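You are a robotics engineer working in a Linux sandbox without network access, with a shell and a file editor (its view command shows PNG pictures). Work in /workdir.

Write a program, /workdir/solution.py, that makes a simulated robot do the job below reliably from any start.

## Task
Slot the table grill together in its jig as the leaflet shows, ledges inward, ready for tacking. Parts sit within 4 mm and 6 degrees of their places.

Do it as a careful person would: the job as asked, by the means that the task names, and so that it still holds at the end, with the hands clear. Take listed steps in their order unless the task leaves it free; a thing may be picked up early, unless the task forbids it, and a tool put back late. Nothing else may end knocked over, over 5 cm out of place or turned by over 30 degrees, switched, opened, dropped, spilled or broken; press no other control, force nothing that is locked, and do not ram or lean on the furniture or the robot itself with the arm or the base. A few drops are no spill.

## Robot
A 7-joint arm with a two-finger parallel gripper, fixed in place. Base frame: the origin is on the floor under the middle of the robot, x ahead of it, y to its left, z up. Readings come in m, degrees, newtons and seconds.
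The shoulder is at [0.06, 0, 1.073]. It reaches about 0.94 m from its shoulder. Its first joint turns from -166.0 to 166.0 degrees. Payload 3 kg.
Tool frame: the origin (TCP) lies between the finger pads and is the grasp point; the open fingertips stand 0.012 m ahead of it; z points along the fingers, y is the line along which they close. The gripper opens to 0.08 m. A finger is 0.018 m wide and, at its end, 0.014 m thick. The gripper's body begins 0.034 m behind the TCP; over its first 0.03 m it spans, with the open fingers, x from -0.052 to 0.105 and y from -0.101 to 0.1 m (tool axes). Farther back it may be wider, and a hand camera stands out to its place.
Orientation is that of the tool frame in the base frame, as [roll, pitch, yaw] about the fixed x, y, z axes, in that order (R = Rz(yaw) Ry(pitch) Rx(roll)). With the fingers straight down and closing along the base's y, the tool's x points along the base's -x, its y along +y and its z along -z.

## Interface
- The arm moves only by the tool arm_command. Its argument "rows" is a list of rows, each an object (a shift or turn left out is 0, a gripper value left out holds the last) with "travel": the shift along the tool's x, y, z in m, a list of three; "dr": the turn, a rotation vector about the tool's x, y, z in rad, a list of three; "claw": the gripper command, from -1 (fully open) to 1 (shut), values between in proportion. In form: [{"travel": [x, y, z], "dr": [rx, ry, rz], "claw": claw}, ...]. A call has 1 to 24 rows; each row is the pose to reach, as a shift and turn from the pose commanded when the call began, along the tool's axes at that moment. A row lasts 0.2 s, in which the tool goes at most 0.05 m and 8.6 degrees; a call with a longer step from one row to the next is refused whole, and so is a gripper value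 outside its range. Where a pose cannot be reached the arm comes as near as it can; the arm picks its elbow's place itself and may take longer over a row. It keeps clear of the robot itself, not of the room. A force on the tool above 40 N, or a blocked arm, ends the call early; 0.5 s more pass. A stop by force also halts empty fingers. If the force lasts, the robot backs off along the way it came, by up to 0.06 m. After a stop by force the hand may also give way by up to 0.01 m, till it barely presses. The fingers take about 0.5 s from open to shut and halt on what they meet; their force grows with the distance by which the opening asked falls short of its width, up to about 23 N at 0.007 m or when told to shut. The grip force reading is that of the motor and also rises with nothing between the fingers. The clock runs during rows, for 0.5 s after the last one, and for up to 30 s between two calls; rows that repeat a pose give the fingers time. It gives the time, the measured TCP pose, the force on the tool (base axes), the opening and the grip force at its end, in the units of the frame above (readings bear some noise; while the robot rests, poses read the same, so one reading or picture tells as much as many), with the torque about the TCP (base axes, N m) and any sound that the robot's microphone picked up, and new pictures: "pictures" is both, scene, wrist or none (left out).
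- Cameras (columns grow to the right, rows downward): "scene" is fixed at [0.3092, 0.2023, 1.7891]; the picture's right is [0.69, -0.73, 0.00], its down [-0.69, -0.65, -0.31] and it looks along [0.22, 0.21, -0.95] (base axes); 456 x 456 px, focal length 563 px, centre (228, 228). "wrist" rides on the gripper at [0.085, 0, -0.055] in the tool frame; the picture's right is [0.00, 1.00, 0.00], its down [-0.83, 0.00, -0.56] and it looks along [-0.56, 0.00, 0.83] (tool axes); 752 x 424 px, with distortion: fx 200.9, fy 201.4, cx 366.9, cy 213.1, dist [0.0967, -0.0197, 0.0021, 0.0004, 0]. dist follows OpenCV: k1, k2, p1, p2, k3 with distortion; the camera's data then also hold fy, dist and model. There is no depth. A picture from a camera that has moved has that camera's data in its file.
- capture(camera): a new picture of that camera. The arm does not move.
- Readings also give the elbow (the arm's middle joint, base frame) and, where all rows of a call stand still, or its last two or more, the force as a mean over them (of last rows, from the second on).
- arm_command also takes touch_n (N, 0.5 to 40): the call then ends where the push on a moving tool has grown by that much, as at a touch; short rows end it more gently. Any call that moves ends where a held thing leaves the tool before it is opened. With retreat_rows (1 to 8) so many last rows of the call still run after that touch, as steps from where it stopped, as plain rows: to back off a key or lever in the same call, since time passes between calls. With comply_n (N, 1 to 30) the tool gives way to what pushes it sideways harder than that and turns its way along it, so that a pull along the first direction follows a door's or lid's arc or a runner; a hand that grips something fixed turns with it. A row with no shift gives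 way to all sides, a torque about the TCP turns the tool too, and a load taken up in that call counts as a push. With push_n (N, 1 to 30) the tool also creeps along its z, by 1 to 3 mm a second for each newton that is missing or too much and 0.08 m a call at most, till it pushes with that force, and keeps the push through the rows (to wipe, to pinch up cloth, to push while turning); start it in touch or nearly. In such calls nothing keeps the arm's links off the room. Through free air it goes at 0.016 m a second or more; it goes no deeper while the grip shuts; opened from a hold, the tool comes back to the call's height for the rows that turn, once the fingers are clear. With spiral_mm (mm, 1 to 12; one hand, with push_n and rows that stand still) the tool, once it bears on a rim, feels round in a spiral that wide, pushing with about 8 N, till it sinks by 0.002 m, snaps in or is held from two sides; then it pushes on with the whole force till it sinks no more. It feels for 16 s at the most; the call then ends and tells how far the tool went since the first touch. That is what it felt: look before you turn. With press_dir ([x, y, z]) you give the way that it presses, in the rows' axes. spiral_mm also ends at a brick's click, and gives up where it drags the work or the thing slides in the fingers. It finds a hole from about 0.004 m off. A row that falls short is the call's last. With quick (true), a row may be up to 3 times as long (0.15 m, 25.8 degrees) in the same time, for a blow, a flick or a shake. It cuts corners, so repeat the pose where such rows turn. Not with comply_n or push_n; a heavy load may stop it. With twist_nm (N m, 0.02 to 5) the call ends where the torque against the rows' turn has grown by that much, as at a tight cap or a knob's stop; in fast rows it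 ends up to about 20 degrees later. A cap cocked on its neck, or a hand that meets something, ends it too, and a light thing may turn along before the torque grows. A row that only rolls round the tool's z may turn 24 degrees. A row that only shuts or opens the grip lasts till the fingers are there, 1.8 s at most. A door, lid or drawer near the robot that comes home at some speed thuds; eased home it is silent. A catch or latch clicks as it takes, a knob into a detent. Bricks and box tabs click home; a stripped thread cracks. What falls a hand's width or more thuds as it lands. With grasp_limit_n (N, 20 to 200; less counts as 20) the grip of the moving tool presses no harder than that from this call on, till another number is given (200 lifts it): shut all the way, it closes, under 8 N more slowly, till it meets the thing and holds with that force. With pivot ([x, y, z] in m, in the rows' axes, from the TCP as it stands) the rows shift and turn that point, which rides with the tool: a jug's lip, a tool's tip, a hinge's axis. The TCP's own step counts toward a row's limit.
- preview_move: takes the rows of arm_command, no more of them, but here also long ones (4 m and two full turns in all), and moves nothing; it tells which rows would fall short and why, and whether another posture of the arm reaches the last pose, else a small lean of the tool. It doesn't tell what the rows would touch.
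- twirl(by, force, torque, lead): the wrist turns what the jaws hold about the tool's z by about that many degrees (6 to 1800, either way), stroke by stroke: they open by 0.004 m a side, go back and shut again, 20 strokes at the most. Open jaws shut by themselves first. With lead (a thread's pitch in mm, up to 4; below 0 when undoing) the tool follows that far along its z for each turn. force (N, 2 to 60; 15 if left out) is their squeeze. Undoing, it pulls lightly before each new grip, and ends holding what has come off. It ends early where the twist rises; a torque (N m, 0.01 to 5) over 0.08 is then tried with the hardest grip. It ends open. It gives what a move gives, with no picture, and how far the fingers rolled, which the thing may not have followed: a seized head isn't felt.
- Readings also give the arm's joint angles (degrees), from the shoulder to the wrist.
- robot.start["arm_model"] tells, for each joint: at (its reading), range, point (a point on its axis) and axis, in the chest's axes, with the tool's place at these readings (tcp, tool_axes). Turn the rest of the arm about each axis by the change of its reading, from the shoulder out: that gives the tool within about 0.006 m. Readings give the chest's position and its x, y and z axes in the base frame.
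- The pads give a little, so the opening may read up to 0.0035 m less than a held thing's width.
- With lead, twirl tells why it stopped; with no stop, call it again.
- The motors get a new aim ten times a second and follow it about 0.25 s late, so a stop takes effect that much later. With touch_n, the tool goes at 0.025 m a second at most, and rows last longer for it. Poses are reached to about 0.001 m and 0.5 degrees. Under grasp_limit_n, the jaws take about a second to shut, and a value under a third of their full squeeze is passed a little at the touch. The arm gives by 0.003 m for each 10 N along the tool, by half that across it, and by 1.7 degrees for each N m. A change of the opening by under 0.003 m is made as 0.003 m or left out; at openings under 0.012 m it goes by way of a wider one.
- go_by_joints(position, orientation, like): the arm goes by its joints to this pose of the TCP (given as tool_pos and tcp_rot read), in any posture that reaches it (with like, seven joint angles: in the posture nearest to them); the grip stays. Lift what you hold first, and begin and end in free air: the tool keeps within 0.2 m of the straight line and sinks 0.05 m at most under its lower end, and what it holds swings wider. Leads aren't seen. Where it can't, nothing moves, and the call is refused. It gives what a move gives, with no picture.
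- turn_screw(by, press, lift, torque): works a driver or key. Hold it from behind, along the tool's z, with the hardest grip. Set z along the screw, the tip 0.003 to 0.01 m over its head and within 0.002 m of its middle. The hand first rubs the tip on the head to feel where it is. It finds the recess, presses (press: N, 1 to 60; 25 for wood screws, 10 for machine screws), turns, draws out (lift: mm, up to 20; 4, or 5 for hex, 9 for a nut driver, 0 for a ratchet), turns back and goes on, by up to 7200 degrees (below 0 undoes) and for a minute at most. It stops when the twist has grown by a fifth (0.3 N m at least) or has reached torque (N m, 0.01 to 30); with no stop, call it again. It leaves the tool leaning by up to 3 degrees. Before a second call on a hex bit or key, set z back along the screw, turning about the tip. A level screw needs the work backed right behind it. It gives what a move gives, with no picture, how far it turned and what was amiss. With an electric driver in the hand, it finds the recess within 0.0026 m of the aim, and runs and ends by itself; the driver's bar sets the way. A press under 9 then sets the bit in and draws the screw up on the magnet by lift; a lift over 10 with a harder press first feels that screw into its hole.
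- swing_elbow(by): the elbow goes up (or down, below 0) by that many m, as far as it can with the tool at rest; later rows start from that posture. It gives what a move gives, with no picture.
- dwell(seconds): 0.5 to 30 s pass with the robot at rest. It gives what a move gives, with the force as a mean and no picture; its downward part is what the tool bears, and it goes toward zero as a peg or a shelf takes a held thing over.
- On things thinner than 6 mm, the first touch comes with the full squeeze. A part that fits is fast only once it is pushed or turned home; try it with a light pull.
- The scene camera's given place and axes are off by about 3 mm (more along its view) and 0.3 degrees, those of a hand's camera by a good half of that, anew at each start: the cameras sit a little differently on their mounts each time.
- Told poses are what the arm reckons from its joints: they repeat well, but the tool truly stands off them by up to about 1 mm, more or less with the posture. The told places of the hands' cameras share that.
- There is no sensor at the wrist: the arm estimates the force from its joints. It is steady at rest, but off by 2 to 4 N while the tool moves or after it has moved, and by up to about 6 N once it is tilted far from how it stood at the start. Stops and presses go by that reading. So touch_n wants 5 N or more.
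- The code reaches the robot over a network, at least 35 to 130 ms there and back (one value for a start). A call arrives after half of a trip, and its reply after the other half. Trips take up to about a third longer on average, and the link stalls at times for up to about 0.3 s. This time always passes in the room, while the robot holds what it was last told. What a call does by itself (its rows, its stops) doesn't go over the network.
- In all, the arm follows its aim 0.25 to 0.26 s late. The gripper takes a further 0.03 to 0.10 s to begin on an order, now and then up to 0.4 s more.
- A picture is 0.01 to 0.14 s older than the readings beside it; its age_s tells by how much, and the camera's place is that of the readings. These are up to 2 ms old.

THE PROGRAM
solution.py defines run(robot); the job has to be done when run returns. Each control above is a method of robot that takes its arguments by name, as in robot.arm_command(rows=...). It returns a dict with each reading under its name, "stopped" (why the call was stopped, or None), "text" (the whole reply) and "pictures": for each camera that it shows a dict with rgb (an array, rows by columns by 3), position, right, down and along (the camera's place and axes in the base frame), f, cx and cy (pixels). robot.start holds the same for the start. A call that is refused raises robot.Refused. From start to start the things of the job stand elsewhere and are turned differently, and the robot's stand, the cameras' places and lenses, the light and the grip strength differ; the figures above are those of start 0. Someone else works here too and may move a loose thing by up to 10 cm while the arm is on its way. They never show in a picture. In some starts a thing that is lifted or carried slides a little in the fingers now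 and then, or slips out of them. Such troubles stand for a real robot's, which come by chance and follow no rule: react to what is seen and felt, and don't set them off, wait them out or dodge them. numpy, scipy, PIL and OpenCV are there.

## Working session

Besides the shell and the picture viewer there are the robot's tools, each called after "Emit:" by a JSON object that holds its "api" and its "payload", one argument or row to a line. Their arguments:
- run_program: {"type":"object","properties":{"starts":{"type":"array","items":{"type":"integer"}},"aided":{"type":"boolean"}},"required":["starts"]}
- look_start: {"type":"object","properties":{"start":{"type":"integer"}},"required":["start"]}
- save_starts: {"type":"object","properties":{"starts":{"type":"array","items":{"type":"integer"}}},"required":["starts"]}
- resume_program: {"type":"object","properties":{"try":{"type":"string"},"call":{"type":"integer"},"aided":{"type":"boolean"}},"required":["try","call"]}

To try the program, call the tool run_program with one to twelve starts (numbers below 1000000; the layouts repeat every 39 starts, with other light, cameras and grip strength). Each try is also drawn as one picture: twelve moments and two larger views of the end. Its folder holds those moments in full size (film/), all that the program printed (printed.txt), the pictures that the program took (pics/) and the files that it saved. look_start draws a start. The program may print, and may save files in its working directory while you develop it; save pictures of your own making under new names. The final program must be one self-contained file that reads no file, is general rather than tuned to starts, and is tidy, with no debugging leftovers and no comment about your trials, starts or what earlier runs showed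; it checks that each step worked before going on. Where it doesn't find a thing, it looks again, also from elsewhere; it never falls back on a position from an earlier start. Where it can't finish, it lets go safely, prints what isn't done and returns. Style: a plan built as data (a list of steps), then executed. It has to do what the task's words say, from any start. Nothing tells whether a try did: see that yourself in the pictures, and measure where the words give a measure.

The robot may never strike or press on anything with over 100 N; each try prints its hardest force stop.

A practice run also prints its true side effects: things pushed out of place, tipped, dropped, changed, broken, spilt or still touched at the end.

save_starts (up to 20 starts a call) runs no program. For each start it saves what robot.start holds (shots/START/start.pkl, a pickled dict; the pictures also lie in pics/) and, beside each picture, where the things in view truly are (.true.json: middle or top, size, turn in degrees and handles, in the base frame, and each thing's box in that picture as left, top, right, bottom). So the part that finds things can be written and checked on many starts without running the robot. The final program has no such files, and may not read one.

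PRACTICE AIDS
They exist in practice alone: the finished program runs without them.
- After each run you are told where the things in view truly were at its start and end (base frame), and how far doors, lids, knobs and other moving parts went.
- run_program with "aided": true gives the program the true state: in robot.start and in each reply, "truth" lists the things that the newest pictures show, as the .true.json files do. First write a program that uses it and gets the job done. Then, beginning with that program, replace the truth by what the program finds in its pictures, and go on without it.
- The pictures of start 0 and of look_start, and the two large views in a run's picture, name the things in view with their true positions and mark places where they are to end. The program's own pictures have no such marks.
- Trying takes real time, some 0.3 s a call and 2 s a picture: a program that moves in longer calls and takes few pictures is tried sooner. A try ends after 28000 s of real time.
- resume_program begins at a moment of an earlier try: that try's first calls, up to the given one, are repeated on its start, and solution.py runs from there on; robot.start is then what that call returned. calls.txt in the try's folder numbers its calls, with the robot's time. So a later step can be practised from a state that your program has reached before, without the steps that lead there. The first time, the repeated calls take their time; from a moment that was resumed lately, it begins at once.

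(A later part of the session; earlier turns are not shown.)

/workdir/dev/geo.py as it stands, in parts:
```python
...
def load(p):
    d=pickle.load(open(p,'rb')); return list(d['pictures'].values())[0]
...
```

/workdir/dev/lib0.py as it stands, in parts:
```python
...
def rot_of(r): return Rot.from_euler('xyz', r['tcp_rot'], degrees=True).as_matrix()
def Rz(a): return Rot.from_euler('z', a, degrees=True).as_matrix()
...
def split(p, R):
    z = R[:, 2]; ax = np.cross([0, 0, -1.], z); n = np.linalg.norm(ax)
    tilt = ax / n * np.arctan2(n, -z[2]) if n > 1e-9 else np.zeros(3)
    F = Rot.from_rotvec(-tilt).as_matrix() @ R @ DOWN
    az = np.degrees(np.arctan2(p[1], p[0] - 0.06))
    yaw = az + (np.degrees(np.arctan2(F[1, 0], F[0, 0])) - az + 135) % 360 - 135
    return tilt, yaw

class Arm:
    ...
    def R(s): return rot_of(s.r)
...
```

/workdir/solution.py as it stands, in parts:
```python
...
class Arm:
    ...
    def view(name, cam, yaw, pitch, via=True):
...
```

View /workdir/v/a.png

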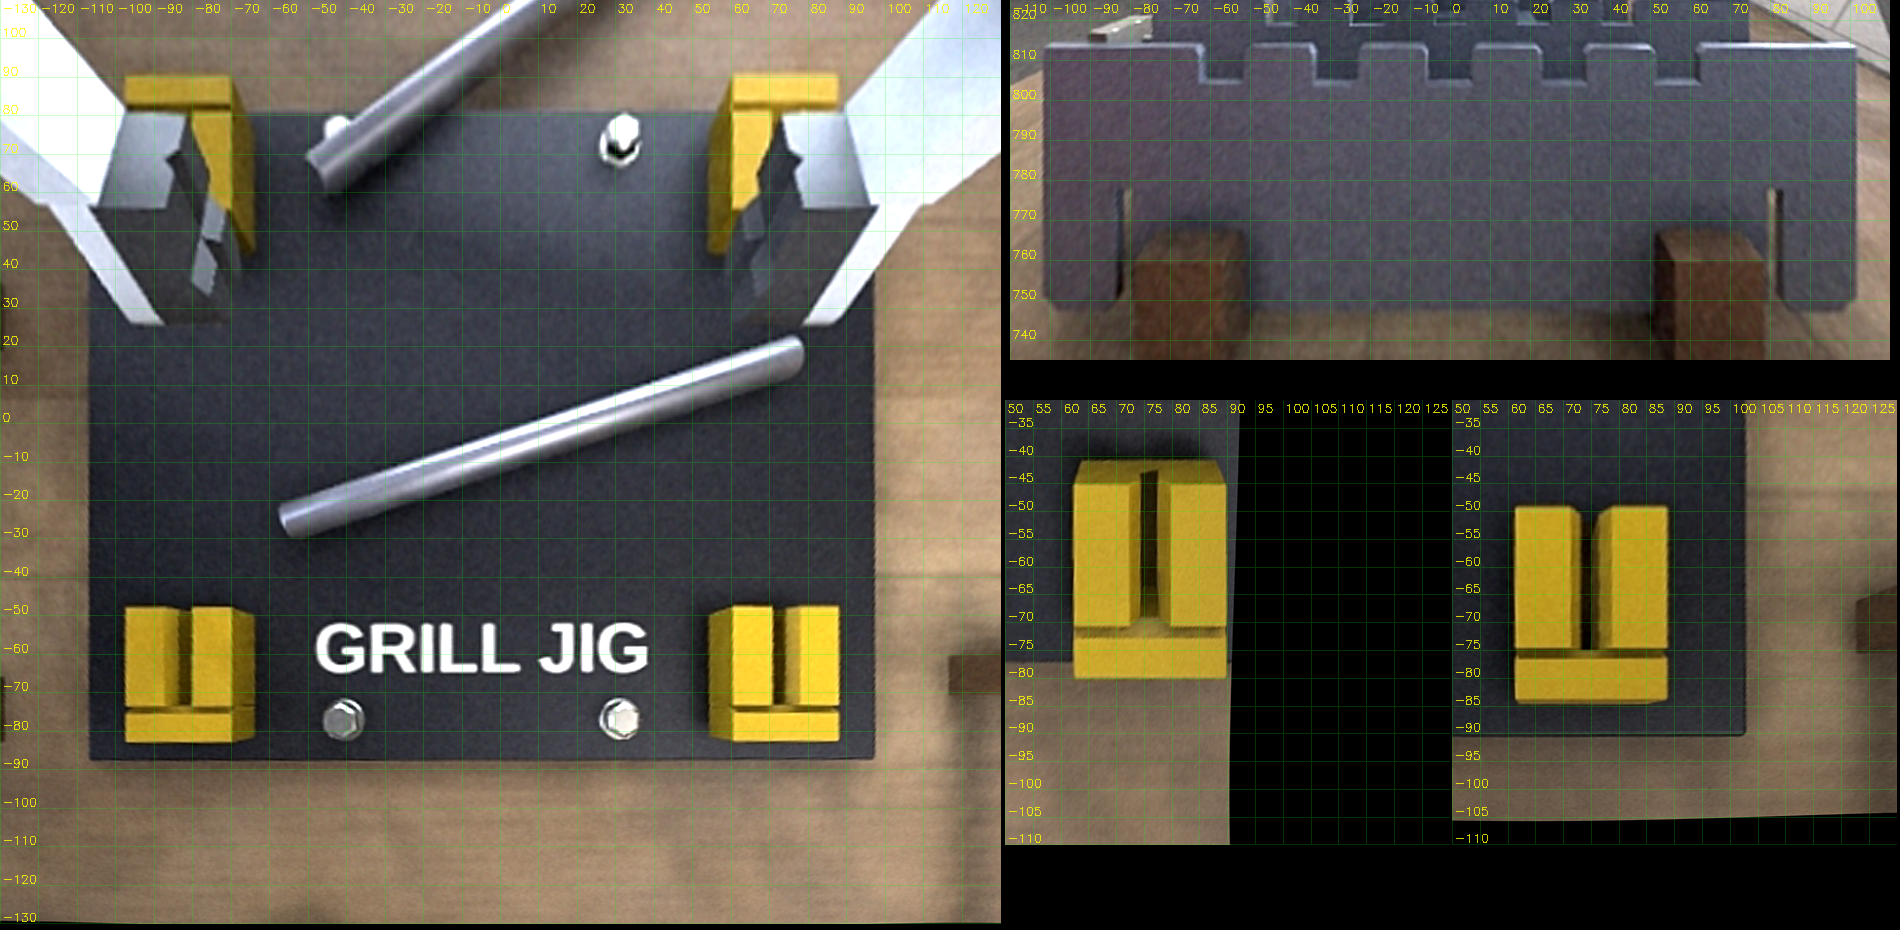

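```bash
cd /workdir; python3 - <<'EOF'
import sys; sys.path.insert(0,'dev')
from lib0 import *
import glob
np.set_printoptions(suppress=True,precision=4,linewidth=150)
rows=[]
for f in sorted(glob.glob('runs/006_start0/*.pkl')):
    d=pickle.load(open(f,'rb')); p,R=d['pose']; c=d['pictures']['wrist']
    C=np.array([c['right'],c['down'],c['along']]).T
    rows.append(np.r_[R.T@(c['position']-p)*1000, Rot.from_matrix(R.T@C).as_euler('zxy',degrees=True)])
rows=np.array(rows); print(rows.mean(0),rows.std(0))
rows=[]
for s in range(39):
    d=pickle.load(open(f'shots/{s}/start.pkl','rb')); p,R=np.array(d['tool_pos']),rot_of(d); c=d['pictures']['wrist']
    C=np.array([c['right'],c['down'],c['along']]).T
    rows.append(np.r_[R.T@(c['position']-p)*1000, Rot.from_matrix(R.T@C).as_euler('zxy',degrees=True)])
rows=np.array(rows); print(rows.mean(0),rows.std(0)); print(R.T@C)
EOF
```

```text
[ 84.7398  -0.1039 -55.3384  89.9842   0.0098 -34.1932] [0.3424 0.3717 0.1114 0.031  0.0275 0.0335]
[ 85.0561  -0.0106 -55.2631  89.9965   0.0036 -34.2226] [0.4498 0.4118 0.181  0.0519 0.0759 0.0564]
[[-0.0006 -0.827  -0.5622]
 [ 1.      0.0004 -0.0017]
 [ 0.0017 -0.5622  0.827 ]]
```

```bash
cd /workdir; python3 - <<'EOF'
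import sys; sys.path.insert(0,'dev')
from lib0 import *
import glob
np.set_printoptions(suppress=True,precision=4,linewidth=150)
for n in ['k0','k1','k2','k3','k4','k5','k6','f60','f40','f20','f0','f80','h0','h1','h2','h3']:
    d=pickle.load(open(f'runs/006_start0/{n}.pkl','rb')); p,R=d['pose']; c=d['pictures']['wrist']
    C=np.array([c['right'],c['down'],c['along']]).T
    Rc=np.array([[0,-0.8270,-0.5622],[1,0,0],[0,-0.5622,0.8270]])
    Rt=C@Rc.T
    pt=c['position']-Rt@np.array([0.085,0,-0.0553])
    print(n,(Rz(-45)@p-[0.67,-0.066,0.89])*1000,(Rz(-45)@pt-[0.67,-0.066,0.89])*1000,np.round(split(pt,Rt)[1],2),np.degrees(split(pt,Rt)[0]),c['age_s'])
EOF
```

```text
k0 [-0.6527 -0.1852 -0.3   ] [-0.2959 -0.4052 -0.2866] 45.02 [0.185  0.1787 0.    ] 0.07
k1 [ 0.4079 -0.2559  0.3   ] [ 1.117  -0.4268  0.3048] -55.05 [ 0.2546 -0.2388  0.    ] 0.094
k2 [0.1958 0.2391 0.    ] [ 0.73   -0.0179  0.0485] 0.07 [-0.3169  0.0413  0.    ] 0.097
k3 [-0.2285 -0.0438 -0.3   ] [ 0.3507 -0.2754 -0.3257] 89.97 [ 0.0493 -0.0267  0.    ] 0.074
k4 [ 0.1251 -0.1145  0.    ] [ 0.4714 -0.2129 -0.2343] 134.92 [0.0908 0.0728 0.    ] 0.067
k5 [0.4079 0.3098 0.4   ] [0.711  0.03   0.2212] 179.92 [-0.0087 -0.1192 -0.    ] 0.093
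k6 [-0.5113  0.3805 -0.2   ] [-0.1923  0.0487 -0.2429] 224.96 [-0.0535 -0.009  -0.    ] 0.082
f60 [-0.2992  0.4512  0.2   ] [0.1809 0.3338 0.079 ] 44.71 [-0.0419 -0.0196 -0.    ] 0.09
f40 [-0.2992  0.4512  0.2   ] [0.1875 0.3404 0.1829] 44.71 [-0.0371 -0.0196 -0.    ] 0.071
f20 [-0.2992  0.4512  0.2   ] [0.261  0.4083 0.1829] 44.71 [-0.0371 -0.0164 -0.    ] 0.085
f0 [-0.2992  0.4512  0.2   ] [0.1837 0.331  0.1829] 44.71 [-0.0419 -0.0164 -0.    ] 0.09
f80 [-0.2992  0.4512  0.2   ] [0.1837 0.331  0.179 ] 44.71 [-0.0419 -0.0164 -0.    ] 0.094
h0 [-146.5996  165.5606  -85.4   ] [-145.7817  165.3065  -85.4085] 54.9 [-0.1505 -0.0851 -0.    ] 0.094
h1 [-205.5016  137.9128  -78.9   ] [-205.2531  137.7981  -78.8074] 145.13 [5.6435 8.1817 0.    ] 0.074
h2 [-196.1677   87.4253  -89.1   ] [-195.6436   87.0127  -89.2003] 145.21 [5.4967 8.2032 0.    ] 0.094
h3 [-105.5874   89.9002  -95.5   ] [-105.129    89.3916  -95.4375] 75.1 [ 0.4482 -0.0321  0.    ] 0.067
```

```bash
cd /workdir; cat > dev/core.py <<'EOF'
import numpy as np, cv2, pickle
from scipy.spatial.transform import Rotation as Rot
np.set_printoptions(suppress=True,precision=3,linewidth=170)
MM=1e-3
def pose(p=(0,0,0),R=None):
    T=np.eye(4); T[:3,3]=p
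    if R is not None: T[:3,:3]=R
    return T
def nudge(x): return pose(x[:3],Rot.from_rotvec(x[3:6]).as_matrix())
def apply(T,P): return P@T[:3,:3].T+T[:3,3]
inv=np.linalg.inv
def Rz(a): return Rot.from_euler('z', a, degrees=True).as_matrix()
def unit(v): return v/np.maximum(np.linalg.norm(v,axis=-1,keepdims=True),1e-12)
CAM=pose((0.085,0,-0.0553),np.array([[0,-0.8270,-0.5622],[1,0,0],[0,-0.5622,0.8270]]))
CAM[:3,:3]=Rot.from_matrix(CAM[:3,:3]).as_matrix()

class View:
    def __init__(s,pic,tool_pos=None,gap=0.08):
        s.pic=pic; s.gap=gap
        s.img=np.sqrt(pic['rgb'].astype(np.float32)+8)*16
        C=Rot.from_matrix(np.array([pic['right'],pic['down'],pic['along']]).T).as_matrix()
        s.tool=pose(tool_pos,C@CAM[:3,:3].T)
        s.f=np.array([pic['f'],pic.get('fy',pic['f'])]); s.c=np.array([pic['cx'],pic['cy']]); s.dist=pic.get('dist',np.zeros(5))
    def pix(s,Q):
        z=np.maximum(Q[...,2],1e-4); x=Q[...,0]/z; y=Q[...,1]/z
        k1,k2,p1,p2=s.dist[:4]; r2=x*x+y*y; g=1+k1*np.minimum(r2,4.5)+k2*np.minimum(r2,4.5)**2
        return np.stack([x*g+2*p1*x*y+p2*(r2+2*x*x), y*g+p1*(r2+2*y*y)+2*p2*x*y],-1)*s.f+s.c
def loadview(path):
    d=pickle.load(open(path,'rb'))
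    return View(d['pictures']['wrist'],d['pose'][0],d.get('reading',{}).get('finger_gap',0.08))

def triangulate(poly):
    idx=list(range(len(poly))); out=[]
    cr=lambda a,b,c:(b[0]-a[0])*(c[1]-a[1])-(b[1]-a[1])*(c[0]-a[0])
    while len(idx)>3:
        for k in range(len(idx)):
            i,j,l=idx[k-1],idx[k],idx[(k+1)%len(idx)]
            a,b,c=poly[i],poly[j],poly[l]
            if cr(a,b,c)>1e-12 and not any(min(cr(a,b,poly[m]),cr(b,c,poly[m]),cr(c,a,poly[m]))>=-1e-12 for m in idx if m not in (i,j,l)):
                out.append((i,j,l)); idx.pop(k); break
        else: break
    return out+[tuple(idx[:3])]
class Shape:
    def __init__(s): s.edges=[]; s.tris=[]; s.rolls=[]; s.rings=[]
    def prism(s,poly,axes,lo,hi,quiet=False):
        poly=np.array(poly,float)
        if np.sum(poly[:,0]*np.roll(poly[:,1],-1)-poly[:,1]*np.roll(poly[:,0],-1))<0: poly=poly[::-1]
        k=3-axes[0]-axes[1]; n=len(poly)
        A=np.zeros((n,3)); A[:,list(axes)]=poly; B=A.copy(); A[:,k]=lo; B[:,k]=hi; A*=MM; B*=MM
        for i in range(n):
            j=(i+1)%n
            if not quiet: s.edges+=[(A[i],A[j]),(B[i],B[j]),(A[i],B[i])]
            s.tris+=[(A[i],A[j],B[j]),(A[i],B[j],B[i])]
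        for t in triangulate(poly): s.tris+=[A[list(t)],B[list(t)]]
        return s
    def box(s,x,y,z,quiet=False): return s.prism([(x[0],y[0]),(x[1],y[0]),(x[1],y[1]),(x[0],y[1])],(0,1),*z,quiet=quiet)
    def roll(s,a,b,r,ends=True):
        a=np.array(a,float);b=np.array(b,float); k=int(np.argmax(abs(b-a))); ax=[i for i in range(3) if i!=k]
        t=np.arange(12)*np.pi/6
        s.prism(np.c_[a[ax[0]]+0.97*r*np.cos(t),a[ax[1]]+0.97*r*np.sin(t)],ax,a[k],b[k],quiet=True)
        s.rolls.append((a*MM,b*MM,r*MM))
        if ends:
            for e in (a,b): s.ring(e,ax,r)
        return s
    def ring(s,c,ax,r):
        t=np.arange(17)*np.pi/8; P=np.tile(np.array(c,float),(17,1)); P[:,ax[0]]+=r*1.013*np.cos(t); P[:,ax[1]]+=r*1.013*np.sin(t)
        s.edges+=list(zip(P[:-1]*MM,P[1:]*MM))
    def segs(s,eye):
        E=list(s.edges)
        for a,b,r in s.rolls:
            d=unit(b-a); w=eye-a; w=w-(w@d)*d; D=np.linalg.norm(w); w/=D; n=np.cross(d,w); c=min(r/D,1); 
            for sg in (1,-1):
                o=r*(c*w+sg*np.sqrt(1-c*c)*n); E.append((a+o,b+o))
        return np.array(E)
def hidden(P,eye,tris,margin=0.0006):
    tris=np.asarray(tris); D=P-eye; L=np.linalg.norm(D,axis=1); 
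    A=tris-eye
    n0=np.cross(A[:,0],A[:,1]);n1=np.cross(A[:,1],A[:,2]);n2=np.cross(A[:,2],A[:,0])
    vol=np.einsum('ij,ij->i',n0,A[:,2]); sg=np.sign(vol)
    a=D@(n0*sg[:,None]).T;b=D@(n1*sg[:,None]).T;c=D@(n2*sg[:,None]).T
    return ((a>=0)&(b>=0)&(c>=0)&((a+b+c)*(1-margin/L)[:,None]>abs(vol)+1e-18)).any(1)
def fingers(gap):
    s=Shape(); g=gap*500
    for k in (1,-1):
        s.prism([(k*(g-1),13),(k*(g+16),13),(k*(g+17),-8),(k*(g+32),-24),(k*(g+34),-40),(k*(g+10),-40),(k*(g+7),-12),(k*(g-1),-12)],(1,2),-11,11,quiet=True)
    return s
def peaks(view,uv,n,reach):
    o=np.arange(-reach-1,reach+1.01,0.5); t=np.c_[-n[:,1],n[:,0]]
    prof=0
    for k in (-1,0,1):
        Q=(uv[:,None]+o[None,:,None]*n[:,None]+k*t[:,None]).astype(np.float32)
        prof=prof+cv2.remap(view.img,Q[...,0],Q[...,1],cv2.INTER_CUBIC)/3
    g=np.linalg.norm(prof[:,2:]-prof[:,:-2],axis=2)/3**.5; o=o[1:-1]
    l,m,r=g[:,:-2],g[:,1:-1],g[:,2:]
    is_=(m>=l)&(m>r)&(m>3)
    off=o[1:-1]+0.25*(l-r)/np.minimum(l-2*m+r,-1e-6)*is_
    return off,np.where(is_,m,0)
EOF
cat > dev/ba.py <<'EOF'
import sys; sys.path.insert(0,'dev')
from core import *
def ba(views,build,P0,sig,reach=(6,4,3,2,1.5,1.5),draw=None,step=5,perview=0.0003,quiet=False,skip=None):
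    """build(P,view)->list of (Shape,T,use) in base; P dict of params incl. hand-eye e0..e5 (mm, deg)"""
    P=dict(P0); names=[k for k in sig]
    def eye(P,v,i): return pose(dv[i])@v.tool@CAM@nudge(np.r_[[P[f'e{j}']*MM for j in range(3)],np.radians([P[f'e{j}'] for j in range(3,6)])])
    dv=np.zeros((len(views),3))
    for rc in reach:
        rowsJ=[];rowsr=[];rowsw=[];dr=[]
        cache={}
        def B(key,Pk,v):
            kk=(key,v.gap if build.byview else 0,id(v) if build.byview else 0)
            if kk not in cache: cache[kk]=build(Pk,v)
            return cache[kk]
        for i,v in enumerate(views):
            C=eye(P,v,i); items=B(None,P,v)
            tris=np.concatenate([apply(T,np.array(s.tris)) for s,T,u in items if s.tris]+([] if getattr(build,'nofing',0) else [apply(pose(dv[i])@v.tool,np.array(fingers(v.gap).tris))]))
            def segs(items,C): return np.concatenate([apply((pose(dv[i]) if u==2 else np.eye(4))@T,s.segs(apply(inv(T),C[:3,3]))) for s,T,u in items if u])
            E=segs(items,C); Ec=apply(inv(C),E)
            ln=np.linalg.norm(E[:,1]-E[:,0],axis=1)/np.maximum(Ec[:,:,2].mean(1),0.02)*200
            lp=np.linalg.norm(np.diff(v.pix(Ec),axis=1)[:,0],axis=1); ln=np.minimum(ln,lp)
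            k=np.where(ln>1.0,np.clip(np.round(ln/step),1,60),0).astype(int)
            ei=np.repeat(np.arange(len(E)),k); t=np.concatenate([(np.arange(n)+0.5)/n for n in k if n])[:,None]
            X=E[ei,0]*(1-t)+E[ei,1]*t; Q=apply(inv(C),X); uv=v.pix(Q)
            ok=(Q[:,2]>0.01)&(uv[:,0]>8)&(uv[:,0]<744)&(uv[:,1]>8)&(uv[:,1]<398)&(np.hypot(Q[:,0],Q[:,1])<1.7*Q[:,2])
            ok[ok]&=~hidden(X[ok],C[:3,3],tris)
            ei,t,X,uv=ei[ok],t[ok],X[ok],uv[ok]
            tg=unit(v.pix(apply(inv(C),X+1e-4*unit(E[ei,1]-E[ei,0])))-uv); n=np.c_[-tg[:,1],tg[:,0]]
            off,st=peaks(v,uv,n,np.ceil(rc)+1)
            sc=np.minimum(st,40)*np.exp(-0.5*(off/(rc*0.6))**2); j=sc.argmax(1); a=np.arange(len(j)); r=off[a,j]; s_=st[a,j]
            w=(s_>4)*np.minimum(s_/15,1)*(abs(r)<rc)/(1+(r/(0.35*rc))**2)
            J=np.zeros((len(r),len(names)+3*len(views)))
            for m,nm in enumerate(names):
                Pk=dict(P); Pk[nm]+=0.02; Ck=eye(Pk,v,i); Ek=segs(items if nm[0]=='e' and nm[1].isdigit() else B(nm,Pk,v),Ck)
                J[:,m]=((v.pix(apply(inv(Ck),Ek[ei,0]*(1-t)+Ek[ei,1]*t))-uv)*n).sum(1)/0.02
            for m in range(3):
                dv[i,m]+=1e-5; Ck=eye(P,v,i); Ek=segs(items,Ck); dv[i,m]-=1e-5
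                J[:,len(names)+3*i+m]=((v.pix(apply(inv(Ck),Ek[ei,0]*(1-t)+Ek[ei,1]*t))-uv)*n).sum(1)/0.01
            rowsJ.append(J);rowsr.append(r);rowsw.append(w); dr.append((uv,n,r,w))
        J=np.vstack(rowsJ);r=np.concatenate(rowsr);w=np.concatenate(rowsw)/0.8**2
        pri=np.r_[[1/sig[k]**2 for k in names],np.full(3*len(views),1/(perview*1000)**2)]
        x0=np.r_[[P[k]-P0[k] for k in names],dv.ravel()*1000]
        H=J.T@(J*w[:,None])+np.diag(pri); dx=np.linalg.solve(H,J.T@(w*r)-pri*x0)
        for m,nm in enumerate(names): P[nm]+=dx[m]
        dv+=dx[len(names):].reshape(-1,3)*MM
    sd=np.sqrt(np.diag(inv(H)))
    if not quiet:
        print('rms',np.sqrt((w*r*r).sum()/w.sum()),'inl',(w>0.3).mean())
        print(', '.join(f'{k}={P[k]:.2f}±{sd[m]:.2f}' for m,k in enumerate(names))); print('dv',(dv*1000).T)
    if draw is not None:
        ims=[]
        for i in draw:
            v=views[i]; K=4; im=cv2.convertScaleAbs(cv2.resize(v.pic['rgb'][:,:,::-1],None,fx=K,fy=K,interpolation=cv2.INTER_CUBIC),alpha=1.3)
            uv,n,r,w=dr[i]
            for q,rr,ww in zip(uv,r,w): cv2.circle(im,tuple(np.round((q+0.5)*K-0.5).astype(int).tolist()),2,(0,255,0) if ww>0.2 else (0,0,255),-1)
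            lo=np.maximum(uv.min(0)-8,0).astype(int)*K; hi=(uv.max(0)+8).astype(int)*K; im=im[lo[1]:hi[1],lo[0]:hi[0]]
            k=min(900/im.shape[1],600/im.shape[0]); im=cv2.resize(im,None,fx=k,fy=k,interpolation=cv2.INTER_AREA); c=np.zeros((600,900,3),np.uint8); c[:im.shape[0],:im.shape[1]]=im; ims.append(c)
        if len(ims)%2: ims.append(0*ims[0])
        cv2.imwrite('v/a.png',np.vstack([np.hstack(ims[i:i+2]) for i in range(0,len(ims),2)]))
    return P
EYE={f'e{j}':0. for j in range(6)}; EYES={f'e{j}':3 if j<3 else 0.3 for j in range(6)}
EOF
cat > dev/m2.py <<'EOF'
from ba import *
def jig(P):
    s=Shape(); s.box((-P['bu'],P['bu']),(-P['bv'],P['bv']),(0,P['bz']))
    h=P['h'];z=P['bz']
    for a in (1,-1):
        for b in (1,-1):
            for k in (1,-1):
                y=b*P['sv']
                s.prism([(y+k*P['w'],z),(y+k*P['g'],z),(y+k*P['g'],h-P['cz']),(y+k*P['c'],h),(y+k*P['w'],h)],(1,2),*sorted((a*P['u0'],a*P['u1'])))
            s.prism([(a*P['u2'],z),(a*P['u1'],z),(a*P['u1'],h-P['cz2']),(a*P['u3'],h),(a*P['u2'],h)],(0,2),y-P['w'],y+P['w'])
    return s
def build(P,v): return [(jig(P),pose(Rz(45)@np.array([P['u'],P['v'],P['z']])*MM,Rz(45+P['yaw'])),1)]
build.byview=False
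P=dict(EYE,u=673,v=-59.5,z=740,yaw=0,bu=95,bv=115,bz=8,h=26,sv=80,w=14,g=2,c=3.6,cz=3,u0=52,u1=78.5,u2=88.5,u3=80.3,cz2=3)
views=[loadview(f'runs/006_start0/k{i}.pkl') for i in range(7)]+[loadview(f'runs/005_start0/j{i}.pkl') for i in range(5)]+[loadview('runs/005_start0/e0.pkl'),loadview('runs/006_start0/h4.pkl'),loadview('runs/006_start0/h2.pkl')]
sig=dict(EYES,u=5,v=5,z=2,yaw=1,bu=5,bv=5,h=3)
P=ba(views,build,P,sig,reach=(8,8,6,4,3))
sig=dict(EYES,**{k:2 for k in P if k not in EYE})
P=ba(views,build,P,sig,reach=(3,2,2,1.5,1.5),draw=[0,7,10,13])
EOF
time python3 dev/m2.py
```

```text
rms 0.4928970947427945 inl 0.8940217391304348
e0=0.29±0.12, e1=1.68±0.35, e2=-1.30±0.47, e3=-0.10±0.01, e4=0.11±0.03, e5=-0.07±0.05, u=674.96±0.09, v=-60.16±0.09, z=745.60±0.58, yaw=0.17±0.06, bu=94.77±0.02, bv=114.72±0.03, h=22.26±0.04
dv [[-0.188  0.264  0.111 -0.527 -1.035 -0.902 -0.482 -1.184  0.148  0.098  0.898  0.193  0.265 -0.413  2.746]
 [ 0.378 -0.142  0.181  0.424  0.371 -0.122 -0.376 -0.897  0.021  0.517 -0.723 -0.167 -0.957 -0.156  1.644]
 [-0.307 -0.003 -0.282 -0.242 -0.204 -0.292 -0.317 -0.227 -0.318 -0.445  0.712 -0.28   0.923 -0.164  1.321]]
rms 0.2626469496768364 inl 0.9105319311080627
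e0=0.71±0.12, e1=1.59±0.37, e2=-0.60±0.48, e3=-0.13±0.01, e4=0.03±0.03, e5=0.01±0.05, u=675.41±0.09, v=-60.32±0.09, z=745.72±0.64, yaw=0.07±0.05, bu=94.72±0.10, bv=114.70±0.12, bz=7.57±0.10, h=21.81±0.10, sv=80.07±0.08, w=14.01±0.02, g=1.70±0.02, c=3.74±0.02, cz=3.19±0.06, u0=52.49±0.06, u1=78.54±0.08, u2=87.96±0.09, u3=80.51±0.09, cz2=3.01±0.17
dv [[ 0.115  0.246  0.12   0.066 -0.216 -0.151 -0.041 -0.842  0.461  0.272 -0.053  0.037  0.589 -0.173 -0.44 ]
 [ 0.211  0.243  0.18   0.21   0.333  0.155  0.088 -0.937 -0.075  0.172  0.172  0.028 -0.79  -0.177  0.182]
 [-0.012  0.216 -0.071 -0.022  0.013 -0.08  -0.043  0.077 -0.065 -0.139 -0.085 -0.071  0.239 -0.097  0.137]]
real	0m2.870s
user	0m4.560s
sys	0m0.409s
```

```bash
cd /workdir; cat >> dev/m2.py <<'EOF'
print()
sig=dict(EYES,**{k:2 for k in P if k not in EYE}); sig['z']=10; sig.update(e0=10,e1=10,e2=10)
P=ba(views,build,P,sig,reach=(3,2,2,1.5,1.5))
print()
for it in range(6):
    P['z']-=0.8;P['e1']-=0.8*0.56;P['e2']+=0.8*0.83
sig['z']=0.001
P=ba(views,build,P,sig,reach=(3,2,2,1.5,1.5),draw=[0,7,10,13])
EOF
python3 dev/m2.py | tail -12
```

```text
rms 0.2555353186692924 inl 0.911957349581112
e0=0.82±0.12, e1=1.11±0.40, e2=0.26±0.51, e3=-0.13±0.01, e4=-0.01±0.03, e5=0.05±0.05, u=675.40±0.09, v=-60.33±0.09, z=745.01±0.69, yaw=0.02±0.05, bu=94.66±0.10, bv=114.61±0.12, bz=7.43±0.08, h=21.63±0.08, sv=80.02±0.08, w=14.00±0.02, g=1.68±0.02, c=3.75±0.02, cz=3.09±0.07, u0=52.45±0.06, u1=78.48±0.08, u2=87.90±0.09, u3=80.44±0.09, cz2=2.95±0.17
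dv [[ 0.096  0.203  0.076  0.073 -0.194 -0.126 -0.079 -0.71   0.462  0.186 -0.007 -0.014  0.599 -0.099 -0.467]
 [ 0.168  0.253  0.166  0.165  0.321  0.167  0.075 -0.79  -0.079  0.128  0.171  0.013 -0.525  0.004 -0.238]
 [-0.029  0.183 -0.1   -0.05  -0.026 -0.115 -0.097  0.08  -0.034 -0.097 -0.07  -0.064  0.139 -0.053  0.336]]

rms 0.25137255520454815 inl 0.9465289381740848
e0=0.92±0.12, e1=-1.63±0.10, e2=4.38±0.17, e3=-0.14±0.01, e4=-0.05±0.03, e5=0.12±0.04, u=675.30±0.09, v=-60.37±0.09, z=740.21±0.00, yaw=-0.07±0.05, bu=94.63±0.09, bv=114.53±0.10, bz=7.42±0.08, h=21.60±0.08, sv=79.98±0.07, w=13.99±0.02, g=1.69±0.02, c=3.75±0.02, cz=3.09±0.06, u0=52.44±0.05, u1=78.45±0.08, u2=87.87±0.08, u3=80.42±0.08, cz2=2.95±0.15
dv [[ 0.005  0.128 -0.02  -0.013 -0.231 -0.139 -0.094  0.032  0.357 -0.012 -0.032 -0.101  0.234 -0.25   0.136]
 [ 0.042  0.181  0.113  0.022  0.177  0.055 -0.005  0.023 -0.176 -0.009  0.049 -0.048  0.073 -0.13  -0.365]
 [-0.015  0.2   -0.087 -0.033 -0.004 -0.098 -0.087 -0.025  0.022 -0.058  0.001 -0.012 -0.177 -0.05   0.28 ]]
```

View /workdir/v/a.png

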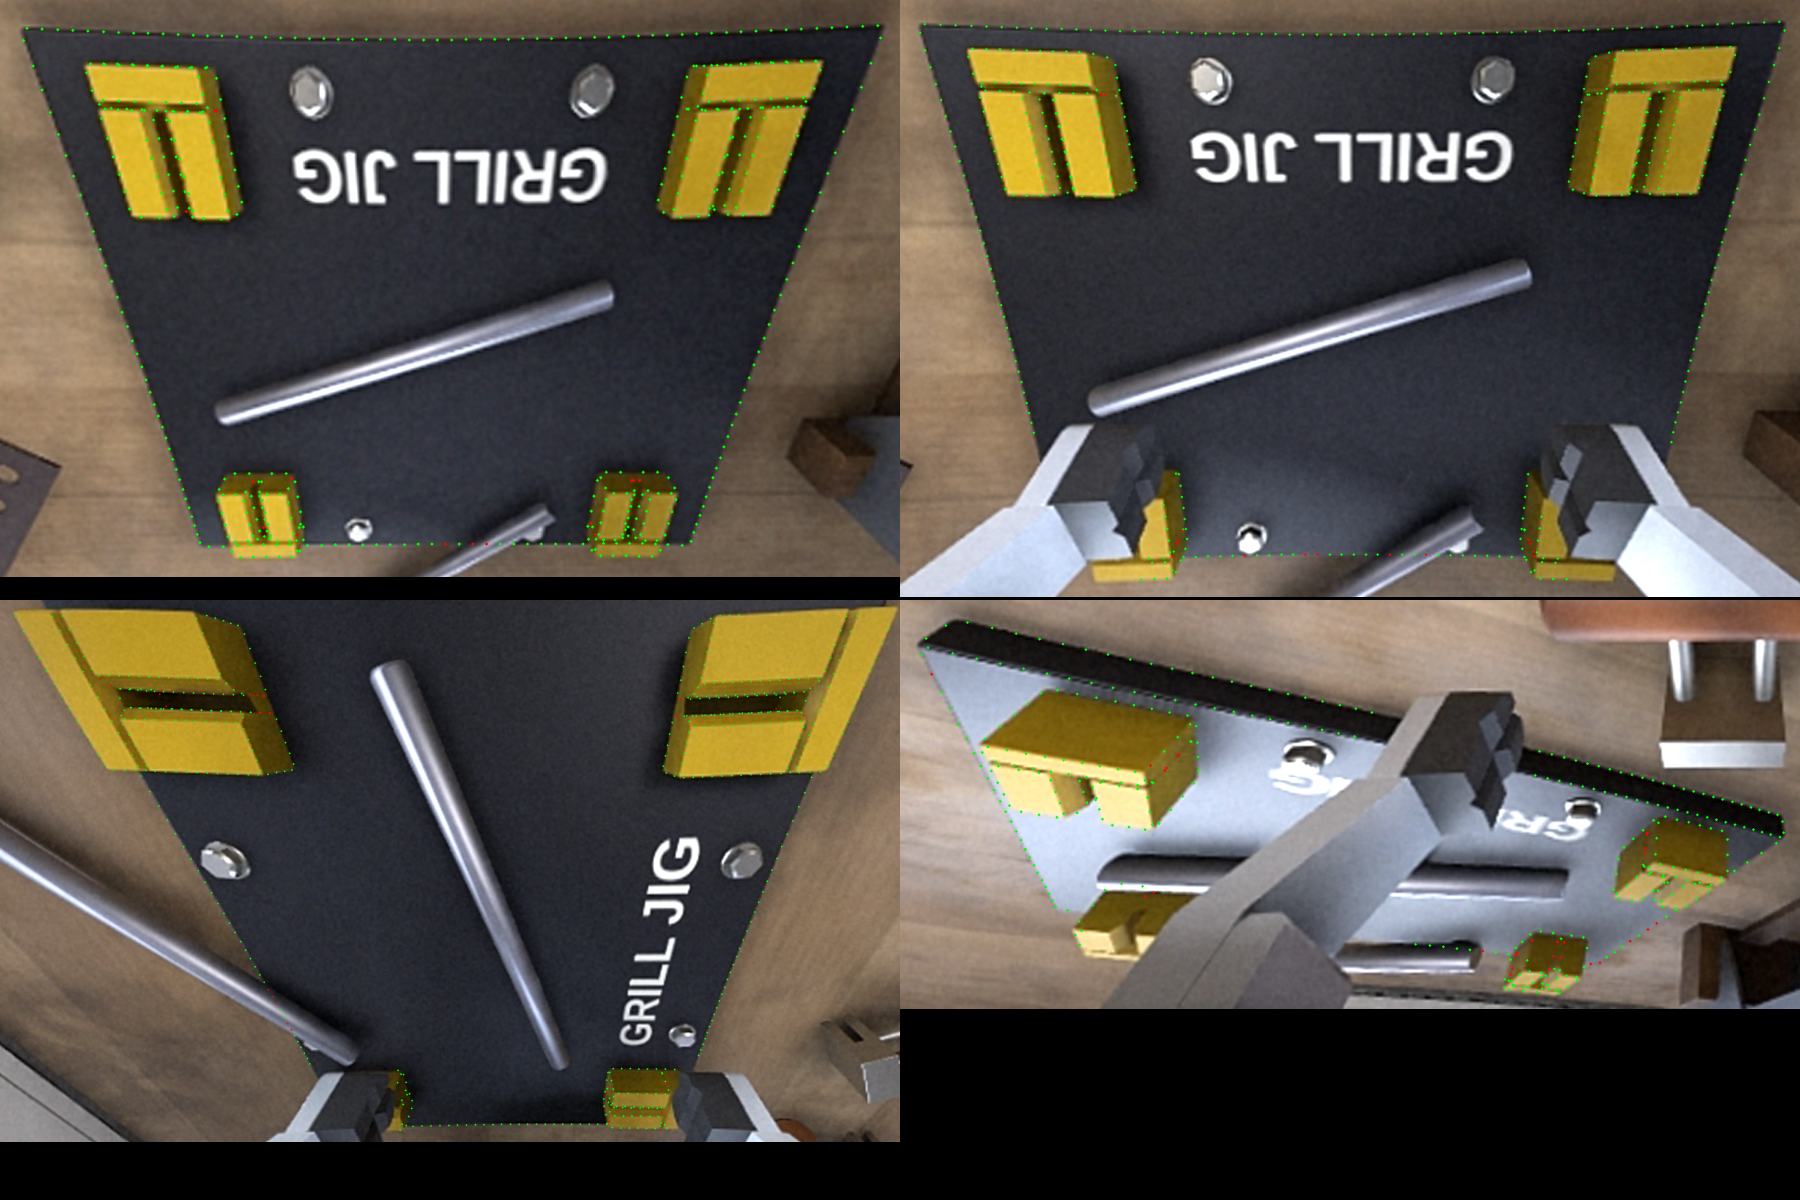

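```bash
cd /workdir; cat > dev/m3.py <<'EOF'
from ba import *
E0=dict(e0=0.92,e1=-1.7,e2=4.5,e3=-0.14,e4=-0.05,e5=0.12)
def mirror(h): return h+[(-x,z) for x,z in h[::-1]]
def endp(P):
    su,sw,sc,sd=P['su'],P['sw'],P['sc'],P['sd']; H=105
    half=[(P['a1'],P['ah']),(P['a0'],0),(78-P['fc'],0),(78,P['fc']),(78,H),(su+sw+sc,H),(su+sw,H-P['scz']),(su+sw,H-sd),(su-sw,H-sd),(su-sw,H-P['scz']),(su-sw-sc,H),(P['nw']+P['nc'],H),(P['nw'],H-P['nc']),(P['nw'],H-P['nd'])]
    s=Shape().prism(mirror(half),(0,2),-1.5,1.5)
    return s.box((-P['lw'],P['lw']),(1.5,13.5),(P['lz']-3,P['lz']))
def side(P):
    H=65; su,sw,sc=P['tu'],P['tw'],P['tc']; w,c,d=P['rw'],P['rc'],P['rd']
    half=[(su-sw-sc,0),(su-sw,P['tcz']),(su-sw,P['td']),(su+sw,P['td']),(su+sw,P['tcz']),(su+sw+sc,0),(100-P['oc'],0),(100,P['oc']),(100,H)]
    for x in (2*P['pitch'],P['pitch']): half+=[(x+w+c,H),(x+w,H-P['rcz']),(x+w,H-d),(x-w,H-d),(x-w,H-P['rcz']),(x-w-c,H)]
    half+=[(w+c,H),(w,H-P['rcz']),(w,H-d)]
    return Shape().prism(mirror(half),(0,2),-1.5,1.5)
def T(u,v,z,yaw=0,lean=0): return pose(Rz(45)@np.array([u,v,z])*MM,Rz(45+yaw)@Rot.from_euler('x',lean,degrees=True).as_matrix())
def build(P,v):
    e,s=endp(P),side(P)
    rack=Shape()
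    for k in (1,-1):
        ys=[P['r0'],P['v0']-1.8,P['v0']+1.8,P['v1']-1.8,P['v1']+1.8,P['v2']-1.8,P['v2']+1.8,P['v3']-1.8,P['v3']+1.8,P['r1']]
        for i in range(0,10,2): rack.box(sorted((k*P['ru0'],k*P['ru1'])),(ys[i],ys[i+1]),(0,P['rh']))
    return [(m,T(P[f'u{i}'],P[f'v{i}'],P['z'],0,P[f'l{i}']),1) for i,m in enumerate((e,e,s,s))]+[(rack,T(655,0,740),1)]
build.byview=False
P=dict(E0,su=60,sw=2,sc=2,scz=3,sd=35,a1=31,ah=28,a0=47,fc=2,nw=15.5,nc=1.5,nd=10,lw=40,lz=38,tu=80,tw=2,tc=2,tcz=3,td=30,oc=3,rw=5.5,rc=1.5,rcz=1.5,rd=9,pitch=28,z=746,r0=85,r1=252,ru0=50,ru1=68,rh=20,
  u0=655,u1=655,u2=655,u3=655,v0=100,v1=143,v2=194,v3=237,l0=0,l1=0,l2=0,l3=0)
views=[loadview(f'runs/006_start0/p{i}.pkl') for i in range(4)]+[loadview(f'runs/005_start0/{n}.pkl') for n in ('e0','e1','e2','s0','s1')]+[loadview(f'runs/004_start0/{n}.pkl') for n in ('plates','plates2','jig_low')]
if __name__=='__main__':
    sig={k:2 for k in P if k not in EYE}
    P=ba(views,build,P,{k:8 for k in ('lz','lw','rh','r0','r1','ru0','ru1')},reach=(8,8,6,4,3),step=4)
    P=ba(views,build,P,sig,reach=(3,3,2,2,1.5,1.5),draw=[1,3,4,7],step=3)
EOF
python3 dev/m3.py
```

```text
rms 0.4416288384220634 inl 0.9391879307133545
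lz=44.45±0.12, lw=35.24±0.09, rh=26.95±0.09, r0=86.22±0.09, r1=249.79±0.13, ru0=50.21±0.04, ru1=70.09±0.05
dv [[-0.508 -0.355 -0.312 -0.543 -0.369 -0.092 -0.453 -0.822 -0.127 -0.6   -0.577 -0.577]
 [-0.119 -0.136 -0.187 -0.303 -0.268 -0.251  0.115 -0.034 -0.117 -0.293 -0.401  0.029]
 [ 0.275  0.492  0.443  0.578  0.301  0.314  0.313  0.167  0.474  0.495  0.327  0.234]]
rms 0.2893444798910995 inl 0.890625
su=60.11±0.03, sw=1.85±0.02, sc=1.91±0.06, scz=3.16±0.11, sd=35.03±0.11, a1=30.01±0.20, ah=27.96±0.12, a0=45.88±0.19, fc=2.54±0.62, nw=15.51±0.04, nc=1.63±0.08, nd=9.96±0.04, lw=35.14±0.09, lz=45.01±0.12, tu=80.10±0.07, tw=1.86±0.06, tc=1.96±0.49, tcz=2.86±0.52, td=30.34±0.32, oc=4.24±0.39, rw=5.43±0.03, rc=1.02±0.06, rcz=2.20±0.16, rd=9.07±0.05, pitch=28.10±0.02, z=745.70±0.08, r0=85.85±0.12, r1=249.84±0.16, ru0=50.19±0.04, ru1=70.06±0.05, rh=26.85±0.11, u0=654.94±0.04, u1=655.00±0.04, u2=655.16±0.04, u3=655.18±0.04, v0=99.65±0.10, v1=142.74±0.10, v2=193.76±0.10, v3=236.82±0.10, l0=-0.08±0.04, l1=-0.06±0.03, l2=-0.08±0.04, l3=-0.01±0.05
dv [[-0.363 -0.205 -0.138 -0.411 -0.265  0.047 -0.254 -0.625 -0.017 -0.393 -0.417 -0.378]
 [-0.254 -0.244 -0.257 -0.398 -0.462 -0.436 -0.029  0.02  -0.134 -0.456 -0.5   -0.227]
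 [ 0.083  0.276  0.175  0.344 -0.179 -0.254  0.093  0.071  0.344  0.297  0.15   0.001]]
```

View /workdir/v/a.png

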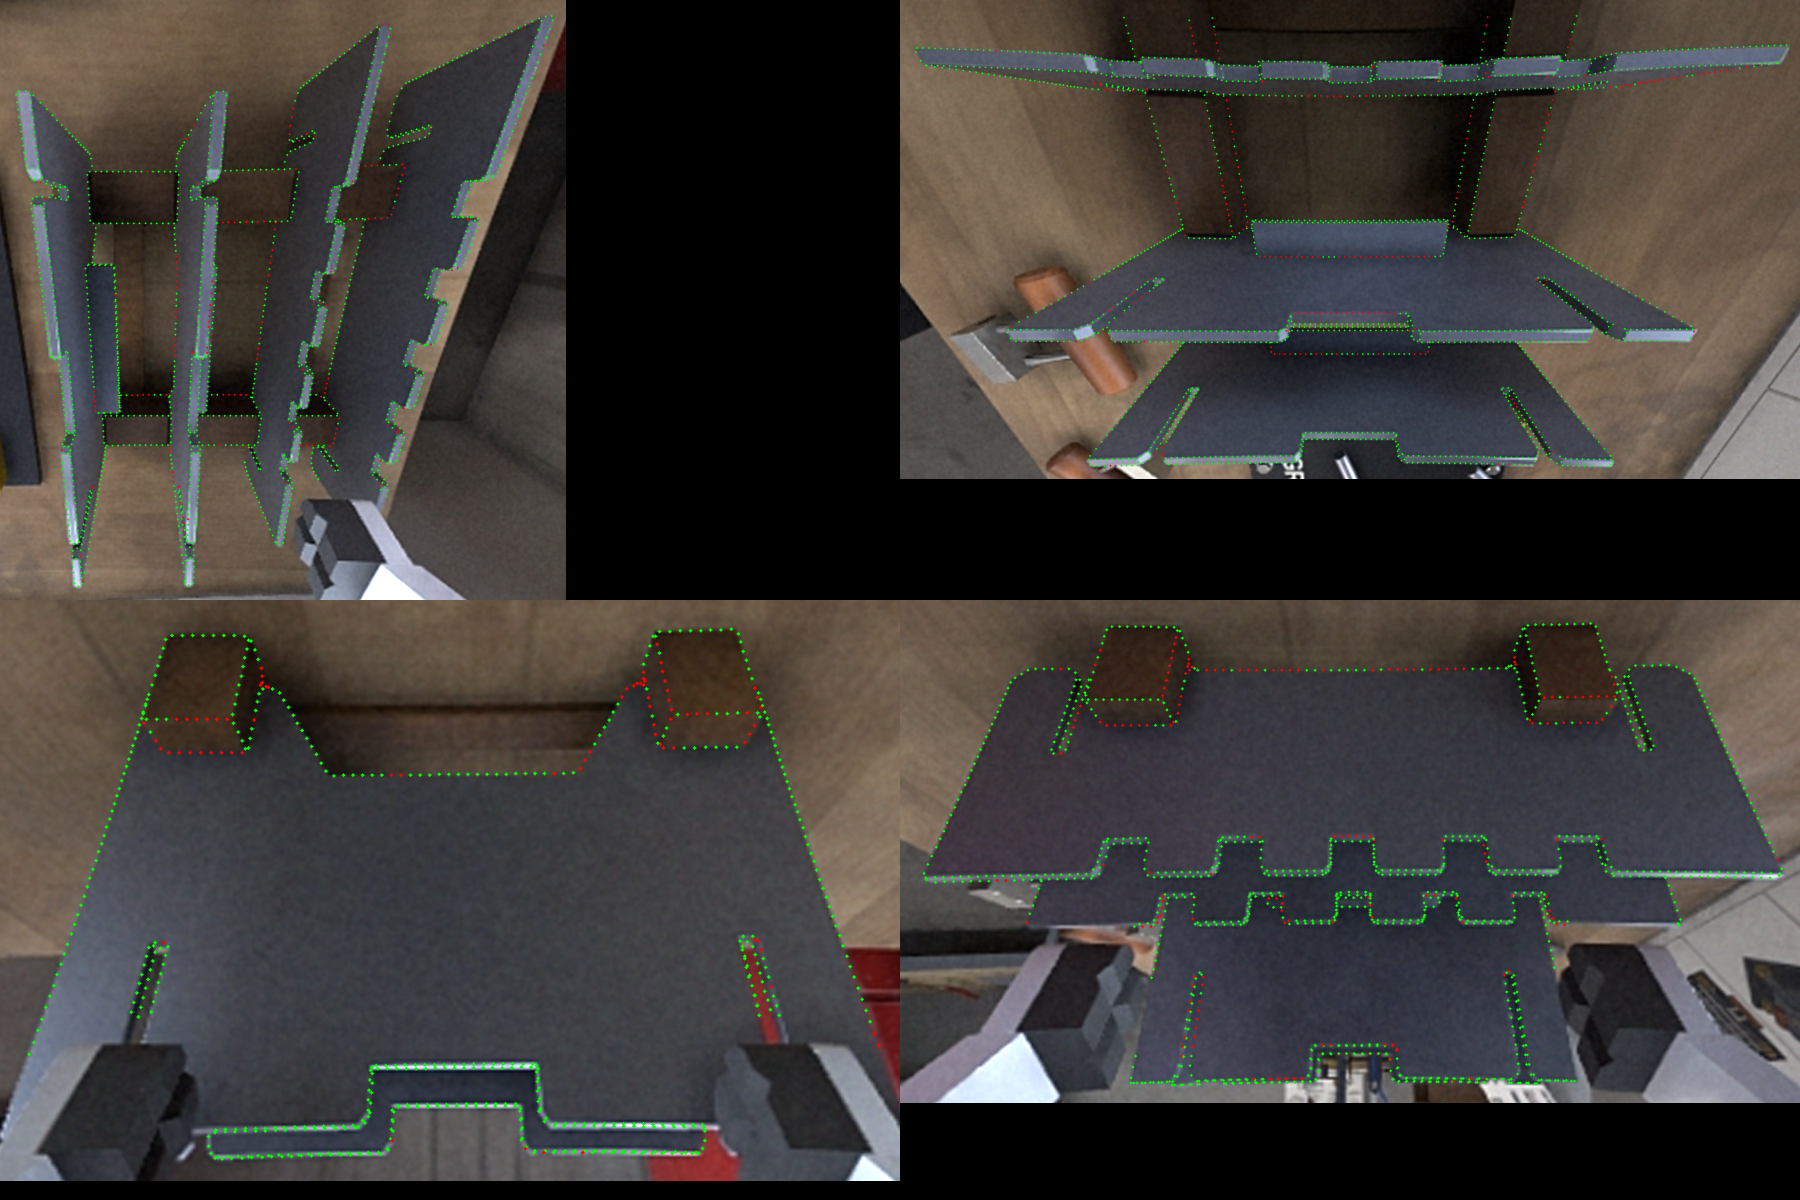

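```bash
cd /workdir; cat > dev/m4.py <<'EOF'
from ba import *
from m3 import E0
def handle(P):
    s=Shape(); a,g,c=P['sa'],P['sg'],P['sc']; H=P['sh']
    s.prism([(-a,0),(-g-c,0),(-g,P['scz']),(-g,P['sd']),(g,P['sd']),(g,P['scz']),(g+c,0),(a,0),(a,H),(-a,H)],(0,2),-P['sw'],P['sw'])
    s.roll((P['wx'],-P['wl'],P['wz']),(P['wx'],P['wl'],P['wz']),P['wr'])
    for k in (1,-1): s.roll((a,k*P['ty'],P['tz']),(P['wx']-P['wr'],k*P['ty'],P['tz']),P['tr'],ends=False)
    return s
def T(x,y,z,yaw): return pose(np.array([x,y,z])*MM,Rz(yaw))
def build(P,v):
    h=handle(P); o=pose((-0.024,0,0))
    return [(h,T(P['x0'],P['y0'],740,P['a0'])@o,1),(h,T(P['x1'],P['y1'],740,P['a1'])@o,1)]
build.byview=False
P=dict(E0,sa=6.5,sg=1.9,sc=1.5,scz=2,sd=16,sh=24,sw=15,wx=43.5,wl=35,wz=11,wr=11,ty=9,tz=11,tr=2.5,x0=287,y0=408,a0=55,x1=364,y1=333,a1=-104)
views=[loadview(f'runs/006_start0/h{i}.pkl') for i in range(5)]+[loadview(f'runs/005_start0/{n}.pkl') for n in ('e0','e1','j3')]+[loadview(f'runs/004_start0/{n}.pkl') for n in ('handle',)]
sig={k:2 for k in P if k not in EYE}
P=ba(views,build,P,sig,reach=(8,6,6,4,3),step=3)
P=ba(views,build,P,sig,reach=(3,3,2,2,1.5,1.5),draw=[2,3,4,5],step=3)
a=cv2.imread('v/a.png')
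def char(P):
    s=Shape().box((-P['a'],P['a']),(-P['b'],P['b']),(0,3)).box((-P['ta'],P['ta']),(-P['tb'],P['tb']),(3,P['th']))
    for i in range(-3,4):
        for y in (-P['y1'],-P['y0'],P['y0'],P['y1']): s.ring((i*P['px'],y,3),[0,1],P['hr'])
    return s
def build(P,v): return [(char(P),T(P['x'],P['y'],740,P['yaw']),1)]
build.byview=False
P=dict(E0,a=76.5,b=56.5,ta=20,tb=2,th=28,y0=22,y1=42,px=20,hr=4,x=758,y=310,yaw=8)
views=[loadview(f'runs/006_start0/{n}.pkl') for n in ('c0','c1','r0','r1')]+[loadview(f'runs/005_start0/{n}.pkl') for n in ('c0','c1','j2')]
sig={k:2 for k in P if k not in EYE}
P=ba(views,build,P,sig,reach=(6,6,4,3),step=3)
P=ba(views,build,P,sig,reach=(3,3,2,2,1.5,1.5),draw=[0,1],step=3)
cv2.imwrite('v/a.png',cv2.resize(np.vstack([a,cv2.imread('v/a.png')]),None,fx=0.8,fy=0.8,interpolation=cv2.INTER_AREA))
EOF
python3 dev/m4.py | grep -v '^dv\|^ \['
```

```text
rms 0.5330294178689478 inl 0.9068748288140236
sa=5.97±0.02, sg=1.74±0.04, sc=1.63±0.25, scz=1.77±0.27, sd=13.73±0.15, sh=23.69±0.08, sw=14.86±0.03, wx=43.87±0.04, wl=33.80±0.04, wz=10.98±0.08, wr=10.82±0.02, ty=9.85±0.02, tz=12.01±0.09, tr=1.87±0.02, x0=287.01±0.14, y0=407.27±0.11, a0=55.05±0.05, x1=364.69±0.11, y1=333.33±0.10, a1=-104.47±0.04
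rms 0.28916937238459206 inl 0.8494475138121547
sa=5.98±0.02, sg=1.73±0.04, sc=1.52±0.28, scz=1.62±0.30, sd=13.75±0.16, sh=23.66±0.08, sw=14.96±0.03, wx=43.94±0.05, wl=33.20±0.05, wz=10.84±0.09, wr=10.90±0.02, ty=10.00±0.02, tz=11.92±0.09, tr=2.00±0.02, x0=287.02±0.14, y0=407.29±0.11, a0=55.06±0.06, x1=364.77±0.11, y1=333.40±0.11, a1=-104.49±0.04
rms 0.6090790173953031 inl 0.9495213228894691
a=75.92±0.06, b=56.18±0.05, ta=22.67±0.14, tb=1.92±0.04, th=28.81±0.07, y0=20.22±0.04, y1=39.99±0.04, px=19.73±0.02, hr=4.14±0.02, x=757.75±0.13, y=309.44±0.13, yaw=7.89±0.02
rms 0.35696622900841407 inl 0.8539325842696629
a=75.91±0.06, b=55.91±0.05, ta=23.02±0.18, tb=1.87±0.04, th=29.18±0.08, y0=19.84±0.04, y1=39.56±0.04, px=19.71±0.02, hr=4.20±0.02, x=757.95±0.13, y=309.23±0.13, yaw=7.90±0.02
```

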